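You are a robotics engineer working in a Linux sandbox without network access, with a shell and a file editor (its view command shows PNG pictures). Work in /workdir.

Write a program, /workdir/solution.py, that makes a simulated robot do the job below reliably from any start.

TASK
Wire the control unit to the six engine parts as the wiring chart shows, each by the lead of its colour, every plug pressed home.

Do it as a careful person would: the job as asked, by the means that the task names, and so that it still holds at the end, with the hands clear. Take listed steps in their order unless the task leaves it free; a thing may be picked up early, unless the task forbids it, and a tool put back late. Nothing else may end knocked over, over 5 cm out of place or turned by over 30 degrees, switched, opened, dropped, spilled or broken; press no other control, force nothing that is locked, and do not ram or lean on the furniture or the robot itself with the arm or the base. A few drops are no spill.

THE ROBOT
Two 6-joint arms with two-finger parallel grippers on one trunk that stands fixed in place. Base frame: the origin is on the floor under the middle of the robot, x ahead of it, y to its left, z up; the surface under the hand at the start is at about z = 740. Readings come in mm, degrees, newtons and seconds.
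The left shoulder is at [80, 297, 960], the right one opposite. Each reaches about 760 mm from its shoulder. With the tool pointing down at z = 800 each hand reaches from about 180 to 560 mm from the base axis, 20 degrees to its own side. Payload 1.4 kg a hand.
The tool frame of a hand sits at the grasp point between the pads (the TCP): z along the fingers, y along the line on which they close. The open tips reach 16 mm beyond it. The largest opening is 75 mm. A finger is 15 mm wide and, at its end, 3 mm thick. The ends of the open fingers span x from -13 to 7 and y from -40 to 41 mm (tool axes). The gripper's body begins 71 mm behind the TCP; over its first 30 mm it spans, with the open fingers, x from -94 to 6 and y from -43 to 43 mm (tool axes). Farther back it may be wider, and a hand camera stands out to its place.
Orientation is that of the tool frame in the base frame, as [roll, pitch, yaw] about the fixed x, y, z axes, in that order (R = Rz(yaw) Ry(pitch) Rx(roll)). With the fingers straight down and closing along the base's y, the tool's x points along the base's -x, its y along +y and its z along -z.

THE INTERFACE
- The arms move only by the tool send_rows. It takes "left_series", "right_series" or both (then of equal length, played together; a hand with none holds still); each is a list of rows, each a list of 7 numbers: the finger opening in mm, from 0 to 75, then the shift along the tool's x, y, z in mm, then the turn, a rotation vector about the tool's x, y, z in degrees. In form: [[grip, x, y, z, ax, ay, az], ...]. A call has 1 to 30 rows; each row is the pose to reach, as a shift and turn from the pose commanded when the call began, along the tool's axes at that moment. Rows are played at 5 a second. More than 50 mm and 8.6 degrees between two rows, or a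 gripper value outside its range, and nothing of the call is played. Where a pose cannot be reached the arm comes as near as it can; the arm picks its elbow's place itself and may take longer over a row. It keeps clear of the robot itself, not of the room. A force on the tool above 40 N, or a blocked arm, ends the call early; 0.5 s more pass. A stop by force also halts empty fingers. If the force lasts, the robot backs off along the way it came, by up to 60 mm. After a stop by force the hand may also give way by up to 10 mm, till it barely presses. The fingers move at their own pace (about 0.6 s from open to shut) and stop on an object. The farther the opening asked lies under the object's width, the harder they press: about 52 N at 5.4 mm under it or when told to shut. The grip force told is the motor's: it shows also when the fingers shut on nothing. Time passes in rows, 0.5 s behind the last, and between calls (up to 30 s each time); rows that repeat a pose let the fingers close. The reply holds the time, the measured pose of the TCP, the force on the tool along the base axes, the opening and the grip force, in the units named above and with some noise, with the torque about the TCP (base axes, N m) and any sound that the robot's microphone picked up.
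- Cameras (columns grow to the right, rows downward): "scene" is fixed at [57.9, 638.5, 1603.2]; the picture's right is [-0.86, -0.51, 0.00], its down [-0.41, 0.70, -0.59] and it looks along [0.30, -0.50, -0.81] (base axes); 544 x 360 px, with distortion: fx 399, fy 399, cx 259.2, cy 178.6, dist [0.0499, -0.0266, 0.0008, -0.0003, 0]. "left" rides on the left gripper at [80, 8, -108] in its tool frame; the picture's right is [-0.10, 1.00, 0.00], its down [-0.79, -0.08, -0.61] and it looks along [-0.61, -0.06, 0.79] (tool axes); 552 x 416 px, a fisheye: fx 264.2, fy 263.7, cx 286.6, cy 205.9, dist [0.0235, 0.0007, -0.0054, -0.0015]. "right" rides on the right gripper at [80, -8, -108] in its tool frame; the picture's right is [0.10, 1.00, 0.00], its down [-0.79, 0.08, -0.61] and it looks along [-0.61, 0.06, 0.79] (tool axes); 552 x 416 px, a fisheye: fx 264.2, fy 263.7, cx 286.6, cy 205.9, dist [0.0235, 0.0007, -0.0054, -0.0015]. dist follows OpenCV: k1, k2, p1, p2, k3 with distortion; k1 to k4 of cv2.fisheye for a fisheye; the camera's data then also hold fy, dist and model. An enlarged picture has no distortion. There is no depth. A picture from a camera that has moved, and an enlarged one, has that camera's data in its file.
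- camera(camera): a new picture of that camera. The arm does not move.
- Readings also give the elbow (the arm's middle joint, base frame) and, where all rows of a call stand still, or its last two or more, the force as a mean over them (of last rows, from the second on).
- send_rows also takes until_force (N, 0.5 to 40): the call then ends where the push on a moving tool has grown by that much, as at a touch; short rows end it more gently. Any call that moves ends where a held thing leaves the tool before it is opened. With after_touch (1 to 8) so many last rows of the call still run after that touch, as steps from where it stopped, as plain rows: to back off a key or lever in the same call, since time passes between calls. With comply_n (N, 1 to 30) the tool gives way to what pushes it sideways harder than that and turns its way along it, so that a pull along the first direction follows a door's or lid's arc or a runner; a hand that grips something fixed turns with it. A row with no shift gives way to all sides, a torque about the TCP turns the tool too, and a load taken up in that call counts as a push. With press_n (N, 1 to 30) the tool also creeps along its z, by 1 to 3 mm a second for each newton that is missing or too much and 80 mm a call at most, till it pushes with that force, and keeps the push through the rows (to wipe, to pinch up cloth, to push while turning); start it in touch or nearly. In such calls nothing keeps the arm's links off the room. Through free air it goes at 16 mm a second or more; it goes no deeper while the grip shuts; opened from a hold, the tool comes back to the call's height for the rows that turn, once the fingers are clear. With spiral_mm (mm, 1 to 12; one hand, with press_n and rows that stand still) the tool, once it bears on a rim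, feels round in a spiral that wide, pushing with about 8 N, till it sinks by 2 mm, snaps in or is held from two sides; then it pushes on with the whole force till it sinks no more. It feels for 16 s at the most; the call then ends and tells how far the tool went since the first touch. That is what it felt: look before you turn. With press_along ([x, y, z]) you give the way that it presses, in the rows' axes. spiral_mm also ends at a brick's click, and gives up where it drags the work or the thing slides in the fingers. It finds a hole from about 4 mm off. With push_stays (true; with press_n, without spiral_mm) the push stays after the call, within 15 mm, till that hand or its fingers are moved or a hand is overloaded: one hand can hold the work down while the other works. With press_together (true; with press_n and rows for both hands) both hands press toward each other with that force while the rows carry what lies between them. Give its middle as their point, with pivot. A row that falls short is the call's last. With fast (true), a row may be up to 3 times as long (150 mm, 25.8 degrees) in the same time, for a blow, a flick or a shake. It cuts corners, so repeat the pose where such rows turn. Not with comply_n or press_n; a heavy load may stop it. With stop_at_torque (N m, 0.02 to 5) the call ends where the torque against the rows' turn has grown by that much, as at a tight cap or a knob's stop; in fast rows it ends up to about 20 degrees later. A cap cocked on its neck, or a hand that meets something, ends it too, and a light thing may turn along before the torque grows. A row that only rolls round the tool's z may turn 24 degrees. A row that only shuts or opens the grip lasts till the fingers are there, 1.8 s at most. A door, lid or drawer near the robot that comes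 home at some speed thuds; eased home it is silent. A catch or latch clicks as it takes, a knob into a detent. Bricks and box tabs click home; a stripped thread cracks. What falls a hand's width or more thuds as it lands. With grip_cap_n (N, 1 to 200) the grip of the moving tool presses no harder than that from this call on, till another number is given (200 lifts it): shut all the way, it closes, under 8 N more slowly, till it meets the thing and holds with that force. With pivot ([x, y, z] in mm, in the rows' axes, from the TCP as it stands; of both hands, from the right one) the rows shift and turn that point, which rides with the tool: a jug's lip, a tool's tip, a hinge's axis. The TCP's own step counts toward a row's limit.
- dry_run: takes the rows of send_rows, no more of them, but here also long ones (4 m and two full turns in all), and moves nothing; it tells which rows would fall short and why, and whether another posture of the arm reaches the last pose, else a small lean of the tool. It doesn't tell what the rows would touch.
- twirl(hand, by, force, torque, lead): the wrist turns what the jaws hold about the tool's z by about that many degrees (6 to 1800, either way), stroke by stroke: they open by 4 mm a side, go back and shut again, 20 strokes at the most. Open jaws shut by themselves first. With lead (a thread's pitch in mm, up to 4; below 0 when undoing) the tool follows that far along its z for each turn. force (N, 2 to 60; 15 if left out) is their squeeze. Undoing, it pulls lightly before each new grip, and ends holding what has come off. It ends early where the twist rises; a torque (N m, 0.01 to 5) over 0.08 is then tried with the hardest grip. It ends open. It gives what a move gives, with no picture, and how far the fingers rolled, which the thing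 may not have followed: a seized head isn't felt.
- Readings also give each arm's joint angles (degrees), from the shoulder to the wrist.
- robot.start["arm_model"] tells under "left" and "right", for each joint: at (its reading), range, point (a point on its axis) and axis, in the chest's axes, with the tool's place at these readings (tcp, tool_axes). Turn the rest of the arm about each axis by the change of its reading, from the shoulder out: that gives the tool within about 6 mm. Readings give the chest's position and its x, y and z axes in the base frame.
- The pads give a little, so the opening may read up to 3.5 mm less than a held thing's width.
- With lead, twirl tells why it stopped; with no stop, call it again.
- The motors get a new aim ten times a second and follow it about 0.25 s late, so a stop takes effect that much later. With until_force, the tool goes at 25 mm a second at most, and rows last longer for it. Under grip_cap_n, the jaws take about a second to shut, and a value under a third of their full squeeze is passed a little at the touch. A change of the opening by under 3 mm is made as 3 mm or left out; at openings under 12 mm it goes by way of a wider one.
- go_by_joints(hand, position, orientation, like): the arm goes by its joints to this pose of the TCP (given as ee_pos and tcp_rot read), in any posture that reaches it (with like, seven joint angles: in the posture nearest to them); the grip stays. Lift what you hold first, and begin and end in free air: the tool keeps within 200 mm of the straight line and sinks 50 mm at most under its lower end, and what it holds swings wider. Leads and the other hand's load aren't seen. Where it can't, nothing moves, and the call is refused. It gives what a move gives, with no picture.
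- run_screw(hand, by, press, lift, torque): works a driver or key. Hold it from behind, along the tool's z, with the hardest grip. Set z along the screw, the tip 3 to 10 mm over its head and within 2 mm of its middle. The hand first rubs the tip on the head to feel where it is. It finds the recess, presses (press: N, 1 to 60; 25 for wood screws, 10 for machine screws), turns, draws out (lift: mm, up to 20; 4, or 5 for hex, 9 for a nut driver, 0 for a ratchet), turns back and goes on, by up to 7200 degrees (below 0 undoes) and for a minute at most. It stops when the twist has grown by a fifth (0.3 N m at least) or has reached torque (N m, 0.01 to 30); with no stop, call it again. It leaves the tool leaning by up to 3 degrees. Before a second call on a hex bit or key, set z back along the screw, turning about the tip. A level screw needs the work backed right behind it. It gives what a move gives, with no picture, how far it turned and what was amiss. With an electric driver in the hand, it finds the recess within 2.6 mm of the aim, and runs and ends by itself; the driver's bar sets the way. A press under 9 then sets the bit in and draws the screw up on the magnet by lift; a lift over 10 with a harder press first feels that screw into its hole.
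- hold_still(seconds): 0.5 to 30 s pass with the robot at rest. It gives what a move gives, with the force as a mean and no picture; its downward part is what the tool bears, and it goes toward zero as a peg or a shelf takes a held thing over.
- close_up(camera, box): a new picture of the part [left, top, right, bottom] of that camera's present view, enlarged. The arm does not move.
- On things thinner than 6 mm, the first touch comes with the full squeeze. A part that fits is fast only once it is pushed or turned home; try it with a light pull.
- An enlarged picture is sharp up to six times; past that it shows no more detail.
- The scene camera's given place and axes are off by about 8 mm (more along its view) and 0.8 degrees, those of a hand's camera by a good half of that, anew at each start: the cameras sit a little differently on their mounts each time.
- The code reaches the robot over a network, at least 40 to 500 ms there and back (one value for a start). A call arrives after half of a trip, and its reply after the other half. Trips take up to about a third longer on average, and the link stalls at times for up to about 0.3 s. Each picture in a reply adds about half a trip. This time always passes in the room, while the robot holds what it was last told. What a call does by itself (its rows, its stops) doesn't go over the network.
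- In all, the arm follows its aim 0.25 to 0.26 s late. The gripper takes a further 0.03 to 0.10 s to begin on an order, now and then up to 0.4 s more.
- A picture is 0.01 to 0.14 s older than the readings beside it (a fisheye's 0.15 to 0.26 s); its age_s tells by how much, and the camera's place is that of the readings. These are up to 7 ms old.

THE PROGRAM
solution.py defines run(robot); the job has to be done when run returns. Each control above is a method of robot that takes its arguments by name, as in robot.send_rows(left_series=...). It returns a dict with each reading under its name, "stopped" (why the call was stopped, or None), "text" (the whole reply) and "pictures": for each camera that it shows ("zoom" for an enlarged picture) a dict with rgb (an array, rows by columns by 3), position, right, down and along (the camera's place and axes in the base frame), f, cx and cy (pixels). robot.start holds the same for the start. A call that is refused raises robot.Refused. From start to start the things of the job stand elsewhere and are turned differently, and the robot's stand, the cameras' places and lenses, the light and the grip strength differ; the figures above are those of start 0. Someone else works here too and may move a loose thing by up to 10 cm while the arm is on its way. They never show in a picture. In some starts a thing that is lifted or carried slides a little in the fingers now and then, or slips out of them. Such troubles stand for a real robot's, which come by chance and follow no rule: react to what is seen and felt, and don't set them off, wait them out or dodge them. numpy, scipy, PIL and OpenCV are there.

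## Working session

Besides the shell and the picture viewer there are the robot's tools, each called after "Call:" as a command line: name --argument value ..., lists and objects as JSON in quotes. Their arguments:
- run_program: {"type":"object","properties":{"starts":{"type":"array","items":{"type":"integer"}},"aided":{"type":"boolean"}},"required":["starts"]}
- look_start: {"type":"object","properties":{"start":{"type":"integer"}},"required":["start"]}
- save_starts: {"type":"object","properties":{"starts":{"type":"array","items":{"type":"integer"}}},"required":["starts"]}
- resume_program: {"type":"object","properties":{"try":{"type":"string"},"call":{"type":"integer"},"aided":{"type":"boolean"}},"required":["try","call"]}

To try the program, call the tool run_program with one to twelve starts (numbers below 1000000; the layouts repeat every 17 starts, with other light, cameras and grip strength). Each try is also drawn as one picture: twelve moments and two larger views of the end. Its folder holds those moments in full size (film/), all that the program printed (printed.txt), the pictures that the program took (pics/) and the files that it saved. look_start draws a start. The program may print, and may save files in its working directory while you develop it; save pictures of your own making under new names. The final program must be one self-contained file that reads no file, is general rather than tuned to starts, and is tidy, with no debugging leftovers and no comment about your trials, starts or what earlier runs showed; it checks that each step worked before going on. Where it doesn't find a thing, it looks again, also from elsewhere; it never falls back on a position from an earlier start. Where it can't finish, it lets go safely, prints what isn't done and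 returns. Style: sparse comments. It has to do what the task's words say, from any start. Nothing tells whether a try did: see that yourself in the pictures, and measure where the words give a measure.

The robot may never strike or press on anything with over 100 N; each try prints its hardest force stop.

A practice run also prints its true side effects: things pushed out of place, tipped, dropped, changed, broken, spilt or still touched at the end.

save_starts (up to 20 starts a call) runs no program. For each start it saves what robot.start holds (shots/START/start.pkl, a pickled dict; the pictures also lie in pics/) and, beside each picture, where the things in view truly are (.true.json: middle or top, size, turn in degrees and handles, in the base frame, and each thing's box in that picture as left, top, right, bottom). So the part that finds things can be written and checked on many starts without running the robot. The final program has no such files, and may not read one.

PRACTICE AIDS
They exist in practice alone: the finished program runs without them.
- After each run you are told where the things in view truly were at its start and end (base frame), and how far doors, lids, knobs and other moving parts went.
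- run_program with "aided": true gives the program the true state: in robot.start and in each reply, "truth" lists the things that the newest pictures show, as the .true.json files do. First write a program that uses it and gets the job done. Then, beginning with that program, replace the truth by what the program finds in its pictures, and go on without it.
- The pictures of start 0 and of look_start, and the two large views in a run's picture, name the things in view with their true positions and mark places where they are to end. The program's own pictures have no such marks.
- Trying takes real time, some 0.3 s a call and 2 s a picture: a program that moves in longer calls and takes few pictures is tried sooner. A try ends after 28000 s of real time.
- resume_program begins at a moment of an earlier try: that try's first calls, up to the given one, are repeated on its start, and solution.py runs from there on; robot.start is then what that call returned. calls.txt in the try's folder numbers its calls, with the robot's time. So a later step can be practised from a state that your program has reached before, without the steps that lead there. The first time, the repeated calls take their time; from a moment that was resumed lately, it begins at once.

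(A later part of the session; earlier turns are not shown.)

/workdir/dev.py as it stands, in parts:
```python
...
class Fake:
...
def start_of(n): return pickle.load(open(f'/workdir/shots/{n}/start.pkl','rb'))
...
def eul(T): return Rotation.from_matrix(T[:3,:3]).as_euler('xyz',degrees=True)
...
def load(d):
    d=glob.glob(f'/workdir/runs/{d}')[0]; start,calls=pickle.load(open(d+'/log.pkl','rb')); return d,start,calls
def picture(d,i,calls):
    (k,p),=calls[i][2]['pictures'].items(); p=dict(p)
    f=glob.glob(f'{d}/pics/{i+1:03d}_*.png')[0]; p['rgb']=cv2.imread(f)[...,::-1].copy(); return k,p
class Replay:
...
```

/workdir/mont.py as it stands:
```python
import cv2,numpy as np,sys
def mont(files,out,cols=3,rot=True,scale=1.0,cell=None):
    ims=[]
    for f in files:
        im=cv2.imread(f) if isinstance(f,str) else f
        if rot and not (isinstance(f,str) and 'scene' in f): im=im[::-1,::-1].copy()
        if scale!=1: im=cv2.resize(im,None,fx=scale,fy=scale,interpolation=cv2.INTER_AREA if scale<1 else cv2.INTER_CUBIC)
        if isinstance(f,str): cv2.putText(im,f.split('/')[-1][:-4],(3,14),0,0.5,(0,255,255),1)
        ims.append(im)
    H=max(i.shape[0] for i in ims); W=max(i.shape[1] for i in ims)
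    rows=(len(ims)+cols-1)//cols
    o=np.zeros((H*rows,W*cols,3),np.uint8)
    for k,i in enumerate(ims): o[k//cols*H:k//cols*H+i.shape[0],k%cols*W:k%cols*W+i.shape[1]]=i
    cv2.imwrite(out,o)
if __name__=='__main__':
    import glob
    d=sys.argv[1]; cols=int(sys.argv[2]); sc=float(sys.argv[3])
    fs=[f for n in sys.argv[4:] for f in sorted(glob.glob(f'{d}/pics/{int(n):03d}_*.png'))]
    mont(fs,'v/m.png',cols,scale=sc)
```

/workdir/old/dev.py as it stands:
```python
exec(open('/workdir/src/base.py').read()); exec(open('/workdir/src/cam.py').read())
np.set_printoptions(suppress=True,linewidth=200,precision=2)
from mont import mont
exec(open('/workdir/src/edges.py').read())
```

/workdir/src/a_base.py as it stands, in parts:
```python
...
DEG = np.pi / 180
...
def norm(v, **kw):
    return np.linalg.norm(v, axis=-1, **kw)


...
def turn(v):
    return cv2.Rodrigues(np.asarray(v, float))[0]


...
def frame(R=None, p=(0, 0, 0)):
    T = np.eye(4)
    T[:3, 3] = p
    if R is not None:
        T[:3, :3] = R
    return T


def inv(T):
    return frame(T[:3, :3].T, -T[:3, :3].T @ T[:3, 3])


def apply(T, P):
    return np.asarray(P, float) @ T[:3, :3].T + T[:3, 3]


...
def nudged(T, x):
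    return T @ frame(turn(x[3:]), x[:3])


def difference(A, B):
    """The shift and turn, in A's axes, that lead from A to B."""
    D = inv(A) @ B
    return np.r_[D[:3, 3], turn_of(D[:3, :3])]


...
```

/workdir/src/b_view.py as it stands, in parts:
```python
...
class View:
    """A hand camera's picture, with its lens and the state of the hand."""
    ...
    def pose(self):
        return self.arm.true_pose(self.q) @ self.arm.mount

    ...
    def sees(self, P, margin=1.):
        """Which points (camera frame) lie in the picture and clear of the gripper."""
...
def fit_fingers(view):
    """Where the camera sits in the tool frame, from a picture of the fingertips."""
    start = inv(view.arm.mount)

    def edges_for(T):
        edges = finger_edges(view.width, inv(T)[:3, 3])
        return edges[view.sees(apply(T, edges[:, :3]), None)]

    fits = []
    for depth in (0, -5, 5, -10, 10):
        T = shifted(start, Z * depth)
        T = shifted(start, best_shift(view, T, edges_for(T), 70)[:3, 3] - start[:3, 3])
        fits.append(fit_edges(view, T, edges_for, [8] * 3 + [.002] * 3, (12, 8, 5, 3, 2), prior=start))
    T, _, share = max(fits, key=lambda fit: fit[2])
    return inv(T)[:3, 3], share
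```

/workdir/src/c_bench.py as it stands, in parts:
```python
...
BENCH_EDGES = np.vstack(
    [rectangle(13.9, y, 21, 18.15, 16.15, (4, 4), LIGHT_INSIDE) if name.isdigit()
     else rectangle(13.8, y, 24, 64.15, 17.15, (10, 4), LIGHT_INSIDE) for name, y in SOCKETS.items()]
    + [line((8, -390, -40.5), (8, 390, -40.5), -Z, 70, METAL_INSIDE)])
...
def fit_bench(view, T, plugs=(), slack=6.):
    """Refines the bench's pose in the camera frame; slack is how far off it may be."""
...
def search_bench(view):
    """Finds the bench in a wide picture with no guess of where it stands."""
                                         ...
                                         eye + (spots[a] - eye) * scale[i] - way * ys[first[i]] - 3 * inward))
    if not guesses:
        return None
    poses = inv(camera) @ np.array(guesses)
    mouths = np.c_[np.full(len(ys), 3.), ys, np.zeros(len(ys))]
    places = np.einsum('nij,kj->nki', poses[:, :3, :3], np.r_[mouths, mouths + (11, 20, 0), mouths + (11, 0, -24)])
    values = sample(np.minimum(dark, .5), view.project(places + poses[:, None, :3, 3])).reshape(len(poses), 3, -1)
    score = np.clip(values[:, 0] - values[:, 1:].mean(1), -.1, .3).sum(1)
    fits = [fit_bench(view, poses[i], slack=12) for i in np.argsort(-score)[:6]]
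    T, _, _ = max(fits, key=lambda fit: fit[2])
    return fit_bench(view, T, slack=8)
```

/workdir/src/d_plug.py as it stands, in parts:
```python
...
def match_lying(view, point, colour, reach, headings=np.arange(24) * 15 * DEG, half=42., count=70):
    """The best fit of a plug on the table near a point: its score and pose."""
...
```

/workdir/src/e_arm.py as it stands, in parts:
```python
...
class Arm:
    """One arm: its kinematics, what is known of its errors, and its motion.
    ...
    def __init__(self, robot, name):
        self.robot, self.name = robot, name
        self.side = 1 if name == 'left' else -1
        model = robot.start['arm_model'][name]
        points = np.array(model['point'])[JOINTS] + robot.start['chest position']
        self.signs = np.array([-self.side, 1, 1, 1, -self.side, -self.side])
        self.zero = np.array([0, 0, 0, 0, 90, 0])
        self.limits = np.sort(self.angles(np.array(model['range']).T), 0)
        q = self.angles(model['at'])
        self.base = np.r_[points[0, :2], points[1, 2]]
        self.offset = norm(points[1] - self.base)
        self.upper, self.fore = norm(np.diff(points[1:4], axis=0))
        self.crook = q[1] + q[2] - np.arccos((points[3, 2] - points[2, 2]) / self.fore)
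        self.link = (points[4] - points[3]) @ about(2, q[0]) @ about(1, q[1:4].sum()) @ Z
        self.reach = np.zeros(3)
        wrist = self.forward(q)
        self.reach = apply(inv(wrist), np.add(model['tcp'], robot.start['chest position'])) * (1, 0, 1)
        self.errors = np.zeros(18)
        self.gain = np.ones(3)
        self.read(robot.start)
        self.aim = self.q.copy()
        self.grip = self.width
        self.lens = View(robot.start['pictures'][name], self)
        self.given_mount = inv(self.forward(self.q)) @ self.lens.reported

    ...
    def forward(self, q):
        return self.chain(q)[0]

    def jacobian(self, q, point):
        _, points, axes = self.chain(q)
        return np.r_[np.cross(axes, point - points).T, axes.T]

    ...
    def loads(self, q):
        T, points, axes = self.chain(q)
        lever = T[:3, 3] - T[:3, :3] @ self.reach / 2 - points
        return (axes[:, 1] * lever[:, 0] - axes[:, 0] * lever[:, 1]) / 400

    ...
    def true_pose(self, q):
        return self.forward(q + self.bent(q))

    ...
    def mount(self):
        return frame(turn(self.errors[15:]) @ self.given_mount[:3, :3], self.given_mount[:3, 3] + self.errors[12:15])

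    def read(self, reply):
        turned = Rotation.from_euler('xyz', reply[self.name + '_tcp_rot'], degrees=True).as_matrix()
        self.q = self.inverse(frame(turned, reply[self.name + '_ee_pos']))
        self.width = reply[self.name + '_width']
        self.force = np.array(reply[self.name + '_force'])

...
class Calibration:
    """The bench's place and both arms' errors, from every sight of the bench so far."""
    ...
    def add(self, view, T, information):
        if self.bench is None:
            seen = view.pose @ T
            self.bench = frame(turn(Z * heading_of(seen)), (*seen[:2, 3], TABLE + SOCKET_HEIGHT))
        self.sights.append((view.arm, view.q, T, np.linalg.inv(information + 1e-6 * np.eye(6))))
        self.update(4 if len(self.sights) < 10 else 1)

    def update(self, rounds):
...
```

```bash
cd /workdir; sed -i 's/        self.grip = self.width$/        self.grip = 75./' src/e_arm.py; cat runs/007_start2/out.txt; ls runs/007_start2/pics | grep png | tr '\n' ' '; python3 - <<'E'
from mont import mont
import glob
mont([f for f in sorted(glob.glob('runs/007_start2/pics/*.png')) if '000_' not in f][:9],'v/m.png',3,scale=.9)
E
```

```text
[0] right (290, -430, 1010) -25 10 [-29.24  -1.03  97.88  73.17  -0.73  -4.17] 14.83
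[1] left (350, 150, 940) 0 38 [-34.    -8.04 125.84  29.27 -20.14 -27.99] 49.16
[4] left (330, 330, 930) 0 45 [  9.32 -29.93 146.85  18.46   6.57   6.62] 28.15
[6] left (370, 20, 910) -10 45 [-49.69  11.22 116.3   14.9  -26.84 -30.4 ] 58.7
[8] left (400, 150, 900) 40 42 [-35.62  15.79 108.58  43.02 -40.4  -70.96] 44.98
[10] left (400, 150, 900) -40 42 [-19.56   0.93 129.8    9.11  13.51  15.48] 45.2
[12] left (430, 230, 970) 0 15 [-10.72  18.76  84.19  62.3   -2.76 -10.36] 25.7
[14] left (330, 200, 850) 0 60 [-34.04 -10.42 168.97 -33.69 -28.99 -18.66] 6.03
[16] left (300, 220, 1000) 0 0 [-15.72   5.06  94.76  80.18  -0.   -15.72] 7.82
[18] left (290, 430, 1010) 25 10 [29.27 -1.01 97.86 73.17  0.74  4.21] 14.83
[19] right (350, -50, 940) 0 38 [ 48.38   7.62 109.4   35.55  27.4   41.57] 52.45
[22] right (330, -230, 930) 0 45 [ 20.91 -26.61 144.89  18.66  14.62  15.12] 30.11
[24] right (370, 80, 910) 10 45 [58.38 28.5  91.76 26.14 31.91 38.52] 56.09
[26] right (400, -50, 900) 40 42 [ 35.51  10.48 119.52   8.09  -3.    -3.34] 55.48
[28] right (400, -50, 900) -40 42 [47.06 32.36 84.25 60.75 41.93 86.04] 27.25
[30] right (430, -130, 970) 0 15 [24.73 26.44 73.34 66.54  6.22 23.98] 21.46
[32] right (330, -100, 850) 0 60 [ 53.53   4.89 151.44 -22.16  44.14  34.07] 23.56
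[34] right (300, -120, 1000) 0 0 [32.39 14.29 83.91 81.8  -0.   32.39] 6.2
[36] right (290, -430, 1010) -25 10 [-29.24  -1.03  97.88  73.17  -0.73  -4.17] 14.83
[37] cpu 0.55
000_left.png 000_right.png 000_scene.png 004_left.png 005_zoom.png 007_left.png 010_left.png 012_left.png 015_left.png 017_left.png 020_left.png 023_left.png 027_right.png 028_zoom.png 030_right.png 033_right.png 035_right.png 038_right.png 040_right.png 043_right.png 046_right.png 
```

View /workdir/v/m.png

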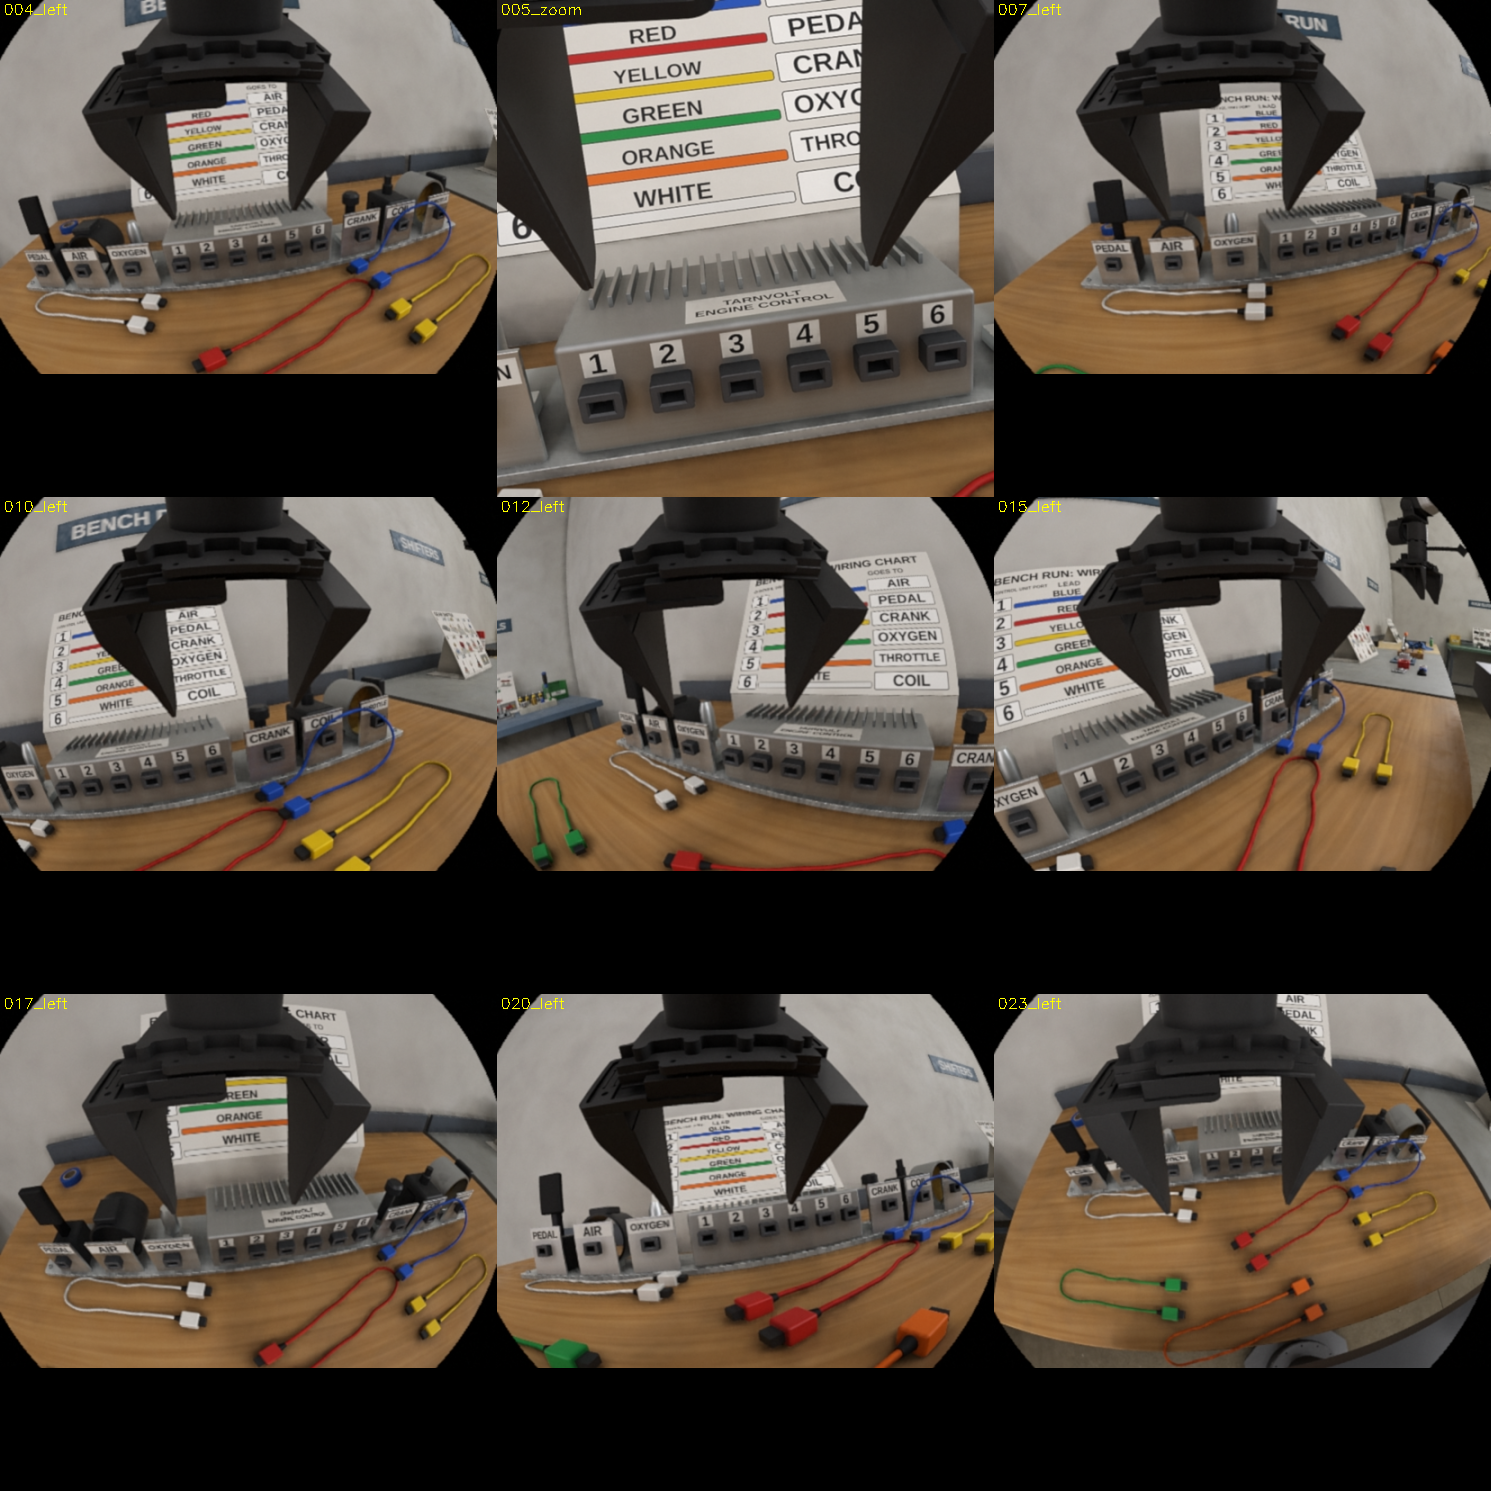

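```bash
cd /workdir; python3 - <<'E'
import re
s=open('dev.py').read()
s=s.replace("""    f=glob.glob(f'{d}/pics/{i+1:03d}_*.png')[0];""","""    fs=sorted((f for f in glob.glob(f'{d}/pics/*.png') if '/000_' not in f),key=lambda f:int(f.split('/')[-1].split('_')[0]))
    f=fs[sum(1 for c in calls[:i] if c[0] in('camera','close_up'))]; p['file']=f;""")
s+='''
def views(d):
    d,start,calls=load(d); rb=Fake(start); arms={h:Arm(rb,h) for h in('left','right')}
    def gen():
        for i,(n,kw,r) in enumerate(calls):
            if n in('camera','close_up'): yield i,View(picture(d,i,calls)[1],arms[kw['camera']])
            elif 'left_width' in r:
                for a in arms.values(): a.read(r)
    return arms,gen()
'''
open('dev.py','w').write(s)
E
cat > t2.py <<'E'
from dev import *
ims=[]
for s in (1,2,3,5):
    arms,vs=views(f'007_start{s}')
    for i,v in vs:
        if v.k is None: t=time.time(); p,sh=fit_fingers(v); print('   fingers',p-v.arm.given_mount[:3,3],round(sh,2),round(time.time()-t,2)); continue
        t=time.time(); r=search_bench(v)
        if r is None: print(s,i,'none'); continue
        B=v.pose@r[0]; print(s,i,v.arm.name,round(r[2],2),B[:3,3],eul(B),round(time.time()-t,2))
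E
python3 t2.py
```

```text
1 2 left 0.69 [540.41 136.51 793.07] [-1.8   1.6  -0.33] 1.43
   fingers [ 3.83 -3.84  4.69] 0.85 0.12
1 5 left 0.7 [540.49 141.74 797.48] [-0.76 -0.35 -0.27] 1.32
1 7 left 0.72 [538.1  136.34 788.82] [-2.07  0.51 -0.2 ] 1.57
1 9 left 0.74 [538.38 140.49 791.96] [-1.41  1.26  0.69] 1.36
1 11 left 0.72 [541.98 139.06 793.95] [-1.61  0.98 -0.48] 1.51
1 13 left 0.46 [537.21 222.2  799.97] [1.66 6.76 2.79] 1.82
1 15 left 0.63 [537.7  137.74 794.18] [-1.66  2.22 -0.82] 1.58
1 17 left 0.39 [576.01  97.84 782.03] [0.57 0.46 2.75] 0.8
1 20 right 0.79 [548.26 126.55 780.63] [-1.75  0.23 -0.4 ] 1.83
   fingers [ 3.8   4.42 -1.87] 0.76 0.12
1 23 right 0.81 [549.22 123.14 767.25] [-1.8   1.16 -0.91] 1.29
1 25 right 0.77 [548.52 129.33 787.89] [-1.44 -0.07 -0.62] 1.93
1 27 right 0.76 [551.79 131.4  778.45] [-1.64  1.52 -0.97] 1.72
1 29 right 0.9 [540.27 130.38 784.33] [-1.73  0.61  0.45] 1.57
1 31 right 0.35 [506.35 -30.53 823.63] [-2.    1.83  0.13] 1.53
1 33 right 0.75 [549.75 127.77 780.79] [-1.42  0.6  -0.94] 0.94
1 35 right 0.48 [475.13 187.93 833.77] [-2.11 -1.48  0.24] 0.87
2 2 left 0.75 [498.54 127.13 799.67] [-2.86 -0.72  0.25] 2.19
   fingers [ 6.49 -2.81 -4.53] 0.93 0.16
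2 5 left 0.72 [503.22 145.81 806.61] [-0.03 -1.76  0.11] 1.81
2 7 left 0.81 [492.26 122.38 791.84] [-3.82 -0.6   0.21] 1.53
2 9 left 0.79 [495.54 134.6  793.63] [-3.25 -1.16  1.1 ] 1.53
2 11 left 0.79 [500.03 129.58 801.44] [-2.01 -1.71 -0.09] 1.37
2 13 left 0.34 [474.   276.99 831.6 ] [-1.2  -2.25  0.6 ] 1.93
2 15 left 0.37 [664.4   88.28 788.39] [-1.36  0.19 12.07] 1.1
2 17 left 0.41 [476.39 -68.15 831.22] [-0.79  0.22  2.08] 1.27
2 20 right 0.72 [490.48 158.01 797.05] [ 0.02 -1.11  2.05] 2.14
   fingers [ 3.39 -3.51 -3.31] 0.9 0.18
2 23 right 0.26 [ 463.39 -152.03  815.64] [-3.05  3.25 -0.65] 1.64
2 25 right 0.69 [492.43 160.43 800.7 ] [ 0.37 -0.02  1.64] 1.69
2 27 right 0.68 [494.43 157.   799.96] [ 0.14 -1.53  1.91] 1.29
2 29 right 0.76 [484.45 153.86 791.6 ] [ 0.03 -0.35  2.27] 1.51
2 31 right 0.72 [486.3  149.03 789.46] [0.28 2.35 3.04] 1.53
2 33 right 0.41 [535.06 159.68 792.84] [-1.28 -0.5  -9.77] 0.65
2 35 right 0.43 [468.78 160.51 821.68] [4.57 2.96 4.66] 0.87
3 2 left 0.8 [542.17 119.46 823.26] [-2.13 -3.77 -0.8 ] 1.99
   fingers [-3.24 -0.83  4.94] 0.88 0.18
3 5 left 0.8 [542.38 149.35 820.17] [ 2.31 -5.06 -0.49] 1.35
3 7 left 0.87 [533.36 114.98 813.8 ] [-3.78 -4.9  -0.3 ] 1.37
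3 9 left 0.86 [539.12 117.42 811.15] [-2.25 -4.7  -0.55] 1.05
3 11 left 0.34 [661.32 -27.97 780.96] [ 4.19 -0.42 13.13] 0.91
3 13 left 0.79 [551.94 135.94 808.54] [ 0.33 -1.15 -0.94] 1.27
3 15 left 0.25 [441.25 122.2  770.92] [-0.65 -0.57  4.7 ] 0.87
3 17 left 0.79 [551.97 127.58 816.89] [-0.82 -2.87 -1.04] 0.53
3 20 right 0.8 [534.14 131.89 763.14] [-2.43  1.74  2.55] 1.55
   fingers [ 1.34  3.41 -6.75] 0.96 0.12
3 23 right 0.81 [527.13 134.64 752.64] [-2.3   1.59  2.17] 1.29
3 25 right 0.79 [545.39 133.32 772.02] [-2.81  0.64  2.35] 1.65
3 27 right 0.76 [541.32 139.58 769.18] [-1.76  1.42  2.58] 1.32
3 29 right 0.58 [529.4   50.41 769.53] [-2.13  2.74  1.96] 1.21
3 31 right 0.36 [511.61 -36.57 797.84] [-5.    3.87 -1.59] 1.59
3 33 right 0.76 [540.46 134.88 756.96] [-3.34  2.42  1.79] 0.83
3 35 right 0.45 [467.34 -34.67 834.53] [3.79 4.28 6.47] 0.86
5 2 left 0.64 [493.88  33.82 807.52] [ 0.4  -2.86 -1.13] 1.42
   fingers [ 0.12 -3.85  3.4 ] 0.82 0.11
5 5 left 0.67 [491.29  55.09 787.56] [ 4.04 -0.   -0.43] 1.26
5 7 left 0.69 [491.42  27.96 809.7 ] [-1.13 -0.79 -1.  ] 1.41
5 9 left 0.72 [487.26  31.18 798.97] [ 0.46 -1.7  -1.03] 1.28
5 11 left 0.65 [498.82  39.2  804.92] [ 0.72 -4.04 -1.15] 1.26
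5 13 left 0.66 [494.57  46.42 790.5 ] [ 1.84  0.33 -1.82] 1.73
5 15 left 0.0 [722.2   56.2  790.58] [ -0.74   0.   -13.87] 0.11
5 17 left 0.55 [495.58  34.43 791.89] [ 3.51  1.73 -0.43] 0.8
5 20 right 0.82 [489.75  22.11 774.16] [-3.11  1.6   1.11] 1.85
   fingers [2.43 2.45 1.39] 0.92 0.12
5 23 right 0.81 [483.01  27.31 759.5 ] [-2.4   2.81  0.54] 1.48
5 25 right 0.87 [497.32  23.82 784.74] [-3.4   1.31  0.91] 1.66
5 27 right 0.84 [494.24  28.68 774.28] [-2.54  2.27  0.85] 1.54
5 29 right 0.9 [485.76  26.05 780.48] [-2.93  2.42  1.39] 1.61
5 31 right 0.82 [480.46  26.09 778.51] [-1.62  3.16  1.33] 2.49
5 33 right 0.83 [494.26  28.16 767.69] [-3.57  2.16  0.47] 1.56
5 35 right 0.81 [478.66  26.67 774.1 ] [-1.59  1.72  1.64] 1.61
```

```bash
cd /workdir; python3 - <<'E'
s=open('src/c_bench.py').read()
old=s[s.index("    fits = [fit_bench(view, poses[i], slack=12)"):]
new='''    fits = []
    for _ in range(8):
        best = score.argmax()
        fits.append(fit_bench(view, poses[best], slack=12))
        score[norm(poses[:, :3, 3] - poses[best, :3, 3]) < 14] = -np.inf
    T, _, _ = max(fits, key=lambda fit: fit[2])
    fits = [fit_bench(view, T @ frame(p=Y * shift), slack=8) for shift in (0, 40, -40, 80, -80)]
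    return max(fits, key=lambda fit: fit[2])


'''
open('src/c_bench.py','w').write(s.replace(old,new))
E
cat > t3.py <<'E'
from dev import *
def calibrated(d,verbose=False):
    arms,vs=views(d); cal=Calibration(list(arms.values())); V=[]
    for i,v in vs:
        a=v.arm; V.append(v)
        if v.k is None:
            p,sh=fit_fingers(v); cal.fingers[a]=p-a.given_mount[:3,3]; cal.update(2); continue
        n=sum(s[0] is a for s in cal.sights)
        if n==0: r=search_bench(v); pred=r[0]
        else:
            pred=inv(v.pose)@cal.bench; r=fit_bench(v,pred,slack=20 if n<3 else 10); r=fit_bench(v,r[0],slack=5)
        if verbose: print(i,a.name,round(r[2],2),difference(pred,r[0])/[1,1,1,DEG,DEG,DEG])
        if r[2]>.5: cal.add(v,*r[:2])
    cal.update(4)
    return arms,cal,V
if __name__=='__main__':
  for s in (1,2,3,5):
    arms,cal,V=calibrated(f'007_start{s}',True)
    print(cal.bench[:3,3],eul(cal.bench))
    for a in arms.values(): print(a.errors[:12]/DEG,a.errors[12:15],a.errors[15:]/DEG)
    print(np.array([difference(a.true_pose(q)@a.mount@T,cal.bench)/[1,1,1,DEG,DEG,DEG] for a,q,T,_ in cal.sights]).std(0))
E
python3 t3.py | cut -c1-170
```

```text
2 left 0.69 [0. 0. 0. 0. 0. 0.]
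5 left 0.69 [-2.43  2.98 -2.99  0.49 -1.29  0.29]
7 left 0.72 [-0.84 -0.98  1.47 -0.31  0.78  0.06]
9 left 0.74 [0.55 3.02 0.36 0.43 1.46 0.69]
11 left 0.73 [ 0.41 -0.45 -0.05 -0.13  1.4  -0.36]
13 left 0.64 [-3.13  2.01  0.42  0.28 -0.8   0.26]
15 left 0.62 [ 0.88 -1.41 -0.31 -0.14  1.92 -0.37]
17 left 0.65 [-1.33 -1.42 -1.99  0.73 -0.52  0.73]
20 right 0.79 [0. 0. 0. 0. 0. 0.]
23 right 0.81 [ 2.21 -1.86 -4.77 -0.02  1.66 -0.08]
25 right 0.77 [-0.5   1.08  1.56  0.12  0.93  0.15]
27 right 0.77 [ 1.29 -0.15  1.52  0.17  1.71 -0.07]
29 right 0.9 [-2.34  0.83  0.71  0.05  1.36  0.24]
31 right 0.81 [-1.01 -1.3   1.29  0.29  0.33  0.12]
33 right 0.75 [-0.54 -0.21  1.27  0.17  0.73  0.06]
35 right 0.77 [-6.16 -0.98  2.43  0.69  0.45  0.83]
[538.69 147.26 781.29] [0.   0.   0.51]
[ 0.41  0.2   0.14  0.17 -0.89  0.65  0.    0.37  0.21  0.5   0.02 -0.  ] [ 3.78 -3.83  4.71] [-0.19 -0.12 -0.08]
[ 0.12  0.11 -0.03 -1.37 -1.94  0.29  0.    0.47  0.15  0.35 -0.06 -0.  ] [ 3.71  4.43 -1.85] [-0.03 -0.28 -0.23]
[1.52 1.13 1.11 0.29 0.91 0.32]
2 left 0.75 [0. 0. 0. 0. 0. 0.]
5 left 0.72 [ 0.86  9.81 -1.3   1.07 -0.03  0.11]
7 left 0.82 [-0.14  0.2   0.62 -0.29  1.    0.03]
9 left 0.79 [ 1.    2.92 -0.69  0.12  1.51  0.73]
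11 left 0.78 [-0.21 -0.1   0.75 -0.21  1.34 -0.4 ]
13 left 0.71 [-0.25  0.5  -0.77  0.23  1.23  0.07]
15 left 0.72 [-1.23 -0.48  1.36  0.01  1.18 -0.15]
17 left 0.64 [-3.66 -0.06 -1.31 -0.35 -0.51 -0.2 ]
20 right 0.72 [0. 0. 0. 0. 0. 0.]
23 right 0.7 [-0.38 -6.7  -2.75 -0.87 -0.8  -0.24]
25 right 0.7 [ 1.43  1.52  2.71  0.21  0.96 -0.09]
27 right 0.69 [1.36 0.9  2.21 0.58 1.39 0.17]
29 right 0.76 [-3.1   0.61  0.21 -0.16  0.7   0.27]
31 right 0.66 [-2.52 -1.59  1.02  0.46  1.05  0.41]
33 right 0.68 [-0.46 -0.38  1.77  0.1   1.52 -0.27]
35 right 0.6 [ 3.29  1.58  1.81  0.44 -0.65 -1.06]
[473.4  146.93 782.28] [0.   0.   0.51]
[ 0.42  0.06  0.73  2.76 -0.86  0.99  0.    0.27  0.29  0.46  0.06  0.  ] [ 6.54 -2.78 -4.5 ] [ 0.34 -0.39 -0.45]
[ 0.5  -0.83  1.61  1.18 -0.56  2.99  0.    0.65  0.17  0.41  0.18  0.  ] [ 3.32 -3.39 -3.4 ] [-0.01  0.02 -0.18]
[1.34 0.87 1.08 0.19 0.71 0.33]
2 left 0.8 [0. 0. 0. 0. 0. 0.]
5 left 0.8 [-1.59 11.89 -0.54  1.14 -1.96  0.36]
7 left 0.87 [-2.33  0.05  0.97 -0.45 -0.77  0.11]
9 left 0.86 [ 0.15  2.62 -1.22  0.02  0.78  0.48]
11 left 0.85 [-0.85  0.29  1.04 -0.05  0.95 -0.3 ]
13 left 0.8 [ 2.03  0.94 -2.77  0.19  0.29  0.14]
15 left 0.72 [-2.81  0.57  4.16  0.23  2.01  0.09]
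17 left 0.82 [-4.14  0.55 -2.66 -0.17 -0.74 -0.05]
20 right 0.8 [0. 0. 0. 0. 0. 0.]
23 right 0.81 [-0.7   0.85 -1.54  0.04  1.55  0.07]
25 right 0.79 [ 3.71  0.54  2.2  -0.01  0.6   0.14]
27 right 0.79 [2.05 1.19 2.3  0.35 1.01 0.11]
29 right 0.87 [-2.54  0.92  1.22  0.05  0.02  0.14]
31 right 0.8 [-1.85 -1.05  1.47  0.25  0.19  0.02]
33 right 0.76 [-0.2  -0.38  0.85  0.11  0.89 -0.09]
35 right 0.78 [-2.81  0.26 -0.7   0.28  0.21  0.19]
[519.73 166.91 783.16] [0.  0.  3.4]
[ 3.74  0.4   0.36  5.48  1.22 -0.59  0.    0.18  0.33  0.45  0.14  0.  ] [-3.21 -0.73  4.93] [ 0.03  0.34 -0.48]
[ 3.34 -0.87  0.57 -2.18  0.67  2.91  0.    0.65  0.19  0.42  0.11 -0.  ] [ 1.36  3.76 -6.8 ] [ 0.1  -0.15 -0.23]
[1.09 0.75 1.15 0.15 0.95 0.16]
2 left 0.64 [0. 0. 0. 0. 0. 0.]
5 left 0.68 [-1.31  9.   -6.87  1.65  1.43  0.27]
7 left 0.69 [-0.2  -1.23  0.37 -0.53 -0.02 -0.21]
9 left 0.73 [ 0.34  3.14 -3.17  0.59  1.87  0.79]
11 left 0.67 [-0.1  -0.42  0.86 -0.34  1.14 -0.26]
13 left 0.59 [-2.35  2.08 -0.68  0.22 -0.44  0.05]
15 left 0.6 [-0.1  -1.99  0.16  0.19  2.86 -0.23]
17 left 0.57 [-0.95 -0.22 -3.41  0.28 -0.79 -0.03]
20 right 0.82 [0. 0. 0. 0. 0. 0.]
23 right 0.81 [-0.87  3.5  -3.77  0.32  1.72 -0.16]
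25 right 0.87 [ 4.11  0.24  2.67 -0.2   1.13 -0.  ]
27 right 0.85 [2.06 0.54 1.66 0.22 0.65 0.02]
29 right 0.9 [-2.5   1.3   0.87 -0.02  0.2   0.22]
31 right 0.82 [-0.93 -0.4   0.42  0.32  0.48 -0.03]
33 right 0.83 [-1.59 -0.85  2.38  0.12  0.43 -0.17]
35 right 0.82 [-2.26  0.33  0.26  0.35 -0.05  0.08]
[485.78  58.93 781.83] [0.  0.  2.6]
[ 3.36  0.09  0.64  2.83  1.54 -1.34  0.    0.59  0.14  0.55  0.04  0.  ] [-0.06 -3.71  3.18] [ 0.62  0.09 -0.59]
[ 2.37 -0.59  0.63 -3.6  -0.48  1.33  0.    0.57  0.19  0.42  0.27 -0.  ] [2.54 2.51 1.1 ] [ 0.13 -0.1  -0.02]
[0.87 0.95 1.4  0.21 1.01 0.17]
```

```bash
cd /workdir; cat > t4.py <<'E'
from dev import *
for s in (0,1,3,5,8,1000):
    st=start_of(s); print(s,st['chest position'],st['chest axes'],[ (Arm(Fake(st),h).base,Arm(Fake(st),h).reach) for h in('left','right')])
E
python3 t4.py
cat > t5.py <<'E'
from t3 import *
import dev
for x,z in ((8,-40.5),(8,-42),(7,-42),(8,-43)):
  dev.BENCH_EDGES[-70:,0]=x; dev.BENCH_EDGES[-70:,2]=z
  for s in (1,3):
    arms,cal,V=calibrated(f'007_start{s}')
    r=np.array([difference(cal.bench,a.true_pose(q)@a.mount@T)/[1,1,1,DEG,DEG,DEG] for a,q,T,_ in cal.sights])
    print(x,z,cal.bench[:3,3],eul(cal.bench),r.mean(0),r.std(0),[a.errors[0]/DEG for a in arms.values()])
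E
python3 t5.py
```

```text
0 [-0.1, -0.1, 959.7] [[1.0, 0.0, 0.0], [0.0, 1.0, 0.0], [0.0, 0.0, 1.0]] [(array([ 59.9, 299.9, 959.7]), array([ 44.06,  -0.  , 166.29])), (array([  59.9, -300.1,  959.7]), array([ 43.92,  -0.  , 166.39]))]
1 [0.1, 0.1, 960.0] [[1.0, 0.0, 0.0], [0.0, 1.0, 0.0], [0.0, 0.0, 1.0]] [(array([ 60.1, 300.1, 960. ]), array([ 44.03,   0.  , 166.25])), (array([  60.1, -299.9,  960. ]), array([ 43.92,   0.  , 166.29]))]
3 [0.1, -0.1, 960.1] [[1.0, 0.0, 0.0], [0.0, 1.0, 0.0], [0.0, 0.0, 1.0]] [(array([ 60.1, 299.9, 960.1]), array([ 43.99,   0.  , 166.3 ])), (array([  60.1, -300.1,  960.1]), array([ 44.  ,   0.  , 166.27]))]
5 [0.0, -0.0, 959.9] [[1.0, 0.0, 0.0], [0.0, 1.0, 0.0], [0.0, 0.0, 1.0]] [(array([ 60. , 300. , 959.9]), array([ 43.92,  -0.  , 166.32])), (array([  60. , -300. ,  959.9]), array([ 43.96,   0.  , 166.36]))]
8 [0.1, -0.1, 960.1] [[1.0, 0.0, 0.0], [0.0, 1.0, 0.0], [0.0, 0.0, 1.0]] [(array([ 60.1, 299.9, 960.1]), array([ 44.03,  -0.  , 166.31])), (array([  60.1, -300.1,  960.1]), array([ 43.88,   0.  , 166.36]))]
1000 [-0.0, -0.1, 959.9] [[1.0, 0.0, 0.0], [0.0, 1.0, 0.0], [0.0, 0.0, 1.0]] [(array([ 60. , 299.9, 959.9]), array([ 44.04,   0.  , 166.28])), (array([  60. , -300.1,  959.9]), array([ 44.01,   0.  , 166.26]))]
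8 -40.5 [538.69 147.26 781.29] [0.   0.   0.51] [-0.35 -0.06  0.17  0.12  0.55  0.12] [1.52 1.14 1.11 0.29 0.91 0.32] [np.float64(0.4099143778841395), np.float64(0.12322173751966586)]
8 -40.5 [519.73 166.91 783.16] [0.  0.  3.4] [-0.09 -0.07  0.24  0.    0.61 -0.  ] [1.08 0.75 1.15 0.15 0.95 0.16] [np.float64(3.7350476352441535), np.float64(3.3363555406384617)]
8 -42 [538.45 146.97 781.07] [0.   0.   0.47] [-0.35 -0.07  0.17  0.12  0.34  0.12] [1.54 1.08 1.12 0.29 0.94 0.32] [np.float64(0.3652765151043449), np.float64(0.10130795604239937)]
8 -42 [523.53 160.75 782.71] [0.   0.   2.96] [ 0.79 -2.66 -0.02  0.05  2.06 -0.08] [3.26 9.17 1.75 0.3  2.99 0.53] [np.float64(2.802387562016638), np.float64(2.727851772487201)]
7 -42 [539.02 146.95 781.64] [0.   0.   0.45] [-0.42 -0.02  0.12  0.14  0.74  0.14] [1.55 1.14 1.21 0.31 1.07 0.31] [np.float64(0.371535389989478), np.float64(0.07600557313558125)]
7 -42 [539.28 146.68 782.95] [0.   0.   1.29] [ 0.03 -1.38  0.25  0.24  2.52  0.27] [1.43 5.24 2.16 0.59 3.09 0.73] [np.float64(0.937117873353987), np.float64(0.8456591033382987)]
8 -43 [539.45 146.09 782.08] [0.   0.   0.42] [-0.45 -0.14  0.25  0.12  1.49  0.14] [1.72 1.19 1.77 0.34 2.64 0.32] [np.float64(0.16145900064756302), np.float64(-0.0033301596756032305)]
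8 -43 [540.26 145.45 783.03] [0.   0.   1.18] [ 0.09 -1.34  0.25  0.23  2.46  0.22] [1.41 5.18 2.11 0.56 2.9  0.61] [np.float64(0.8728674781572354), np.float64(0.6782293047942696)]
```

```bash
cd /workdir; cat > t6.py <<'E'
from t3 import *
from scipy.optimize import least_squares
def fit(arms,cal,S,show=True):
    A=list(arms.values())
    def pose(a,e,q): return nudged(a.forward(q+e[:6]+e[6:12]*a.loads(q)),e[18:24])@frame(turn(e[15:18])@a.given_mount[:3,:3],a.given_mount[:3,3]+e[12:15])
    W=[]
    for a,q,T,C in cal.sights:
        seen=a.true_pose(q)@a.mount@T; j=np.kron(np.eye(2),seen[:3,:3].T)@a.jacobian(q,seen[:3,3])
        C=2*C+(.12*DEG)**2*j@j.T; C[4,4]+=(1.5*DEG)**2
        W.append(np.linalg.cholesky(np.linalg.inv(C)).T)
    def res(x):
        B=frame(turn(Z*x[3]),x[:3]); r=[(x[2]-782)/1.]
        for k,a in enumerate(A):
            e=x[4+24*k:28+24*k]; r+=list(e/S)+list((e[12:15]-cal.fingers[a])/.3)
        for (a,q,T,C),w in zip(cal.sights,W):
            k=A.index(a); r+=list(w@difference(pose(a,x[4+24*k:28+24*k],q)@T,B))
        return np.array(r)
    x=np.r_[cal.bench[:3,3],0,np.zeros(48)]; o=least_squares(res,x,x_scale=np.r_[5,5,1,.01,S,S]); x=o.x
    J=o.jac*np.r_[5,5,1,.01,S,S]
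    print('cost',round(2*o.cost,1),'evid',round(2*o.cost+np.linalg.slogdet(J.T@J)[1],1),x[:3],round(x[3]/DEG,2))
    if show:
      for k in range(2):
        e=x[4+24*k:28+24*k]; print('   ',e[:6]/DEG,e[6:12]/DEG,e[15:18]/DEG,e[18:21],e[21:]/DEG)
for s in (1,2,3,5):
    arms,cal,V=calibrated(f'007_start{s}')
    fit(arms,cal,np.r_[[2*DEG]*6,[.7*DEG]*6,[5.]*3,[.5*DEG]*3,[.01]*3,[1e-4]*3],False)
    fit(arms,cal,np.r_[[.7*DEG]*3,[2.5*DEG]*3,[.7*DEG]*6,[5.]*3,[.5*DEG]*3,[.01]*3,[1e-4]*3],False)
    fit(arms,cal,np.r_[[.5*DEG]*6,[.7*DEG]*6,[5.]*3,[.5*DEG]*3,[3]*3,[3*DEG]*3],False)
    fit(arms,cal,np.r_[[1*DEG]*6,[.7*DEG]*6,[5.]*3,[.5*DEG]*3,[10]*3,[3*DEG]*3])
E
python3 t6.py | cut -c1-200
```

```text
cost 41.2 evid 174.4 [538.14 147.04 780.9 ] 0.48
cost 40.9 evid 165.9 [538.14 146.91 780.91] 0.47
cost 56.6 evid 191.4 [537.06 147.93 781.86] 0.61
cost 37.4 evid 196.2 [536.43 148.81 781.92] 0.67
    [ 0.54  0.27  0.17  0.3  -0.77  0.06] [ 0.    0.51  0.24  0.27 -0.02  0.  ] [-0.01 -0.02  0.01] [-2.2   1.32 -3.51] [-0.2   0.14  0.41]
    [ 0.26 -0.04  0.04 -1.19 -2.01  0.02] [-0.    0.63  0.09  0.28  0.   -0.  ] [-0.01 -0.02 -0.  ] [-1.82  1.53 -1.64] [-0.03 -0.15  0.12]
cost 57.3 evid 193.8 [472.71 146.81 781.75] 0.47
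cost 61.1 evid 189.2 [473.17 147.59 781.75] 0.55
cost 93.9 evid 232.6 [473.37 147.8  781.13] 0.44
cost 57.1 evid 220.1 [472.49 147.73 781.82] 0.39
    [ 0.27  0.03  0.71  2.71 -1.    0.07] [0.   0.37 0.35 0.76 0.05 0.  ] [ 0.   -0.01  0.  ] [-0.03  2.24 -0.61] [ 0.5  -0.39  0.43]
    [ 0.41 -0.42  1.41  1.3  -0.81  0.31] [0.   0.64 0.27 0.15 0.14 0.  ] [-0.02 -0.01  0.06] [-1.56  3.53 -2.18] [0.07 0.2  2.59]
cost 69.6 evid 205.0 [519.37 167.03 783.34] 3.42
cost 110.1 evid 237.3 [519.84 165.39 783.29] 3.28
cost 225.0 evid 362.3 [521.32 159.63 781.56] 2.29
cost 90.0 evid 251.5 [520.12 164.27 782.29] 2.87
    [ 3.17  0.22  0.37  5.16  0.97 -0.09] [ 0.    0.14  0.28  1.34 -0.02  0.  ] [-0.01  0.03 -0.03] [4.19 1.62 3.85] [ 0.11  0.05 -0.91]
    [ 2.88 -0.45  0.49 -1.94  0.28  0.31] [ 0.    0.66  0.14  0.01 -0.01 -0.  ] [-0.01 -0.02  0.06] [-1.83  3.28 -3.72] [ 0.27 -0.05  2.56]
cost 68.0 evid 206.0 [485.13  59.18 781.53] 2.63
cost 96.1 evid 225.7 [485.52  57.96 781.5 ] 2.52
cost 183.1 evid 323.5 [484.84  55.85 781.99] 2.03
cost 85.9 evid 250.8 [483.98  59.31 782.13] 2.52
    [ 3.1   0.25  0.61  2.88  1.27 -0.21] [-0.    0.72  0.1   0.67 -0.08  0.  ] [ 0.03 -0.   -0.05] [-0.91  0.16 -1.91] [ 0.9   0.37 -1.9 ]
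    [ 2.37 -0.42  0.52 -3.37 -0.69  0.15] [ 0.    0.67  0.09  0.19  0.19 -0.01] [ 0.   -0.01  0.03] [-0.84  1.1  -2.24] [ 0.23 -0.06  1.29]
```

```bash
cd /workdir; cat >> dev.py <<'E'
def truth(s):
    out={}
    for c in('left','right','scene'):
        j=json.load(open(f'/workdir/shots/{s}/pics/000_{c}.true.json'))
        for t in (j if isinstance(j,list) else j['things']):
            if 'plug' in t['name']: out[(t['name'].split()[0],*np.round(t['middle'][:2]))]=t
    return [(k[0],np.array(t['middle']),t) for k,t in out.items()]
E
head -c 600 shots/3/pics/000_left.true.json; echo
cat > t7.py <<'E'
from t3 import *
for s in (1,2,3,5):
    arms,cal,V=calibrated(f'007_start{s}')
    for v in (V[8],V[17]):
        out=[]
        for c,p,t in truth(s):
            P=apply(inv(v.pose),p)
            if v.sees(P[None],10)[0]:
                sc,T=match_lying(v,p,c,18); out.append(np.r_[p[:2],T[:2,3]-p[:2],sc])
        out=np.array(out); print(s,v.arm.name,len(out),np.median(out[:,2:4],0),out[:,2:4].std(0),out[:,4])
E
python3 t7.py
```

```text
{"time_s": 0.0, "things": [{"name": "blue lead", "centre": [426.0, -199.0, 743.0], "corners": [[421.0, -88.0, 747.0], [396.0, -288.0, 742.0], [434.0, -288.0, 742.0], [456.0, -96.0, 747.0]], "top_z": 747.0, "box": [62, 192, 140, 219]}, {"name": "blue plug", "centre": [422.0, -68.0, 747.0], "size": [20.0, 14.0, 44.0], "yaw": -3.0, "tilt": 90, "foot_top_z": [740.0, 754.0], "box": [137, 194, 161, 208]}, {"name": "blue plug", "centre": [459.0, -76.0, 747.0], "size": [20.0, 14.0, 44.0], "yaw": -9.0, "tilt": 90, "foot_top_z": [740.0, 754.0], "box": [140, 212, 163, 226]}, {"name": "red lead", "centre"Traceback (most recent call last):
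  File "/workdir/t7.py", line 6, in <module>
    for c,p,t in truth(s):
                 ~~~~~^^^
  File "/workdir/dev.py", line 50, in truth
    if 'plug' in t['name']: out[(t['name'].split()[0],*np.round(t['middle'][:2]))]=t
                                                                ~^^^^^^^^^^
KeyError: 'middle'
```

```bash
cd /workdir; sed -i "s/t\['middle'\]/t['centre']/g" dev.py; python3 t7.py
```

```text
1 left 10 [-7.69  7.89] [3.65 3.87] [0.27 0.38 0.23 0.15 0.27 0.22 0.31 0.26 0.22 0.18]
1 right 10 [-6.84  3.4 ] [3.69 3.32] [0.41 0.36 0.19 0.11 0.4  0.41 0.2  0.17 0.45 0.38]
2 left 9 [-20.51   5.17] [1.24 2.71] [0.39 0.47 0.4  0.33 0.32 0.56 0.51 0.51 0.49]
2 right 7 [-21.35   3.7 ] [1.68 2.56] [0.23 0.19 0.38 0.23 0.17 0.35 0.34]
3 left 9 [-15.42  16.95] [11.87  5.68] [ 0.43  0.46  0.43 -0.26  0.3   0.27  0.45  0.12  0.04]
3 right 10 [-13.67  13.52] [14.15  3.89] [ 0.58  0.45  0.16 -0.18  0.53  0.5   0.31 -0.15  0.42  0.38]
5 left 10 [-2.11 11.23] [7.17 4.55] [0.36 0.42 0.37 0.31 0.28 0.21 0.53 0.45 0.21 0.23]
5 right 9 [-1.13 10.67] [7.41 4.01] [0.58 0.58 0.47 0.67 0.58 0.34 0.32 0.57 0.53]
```

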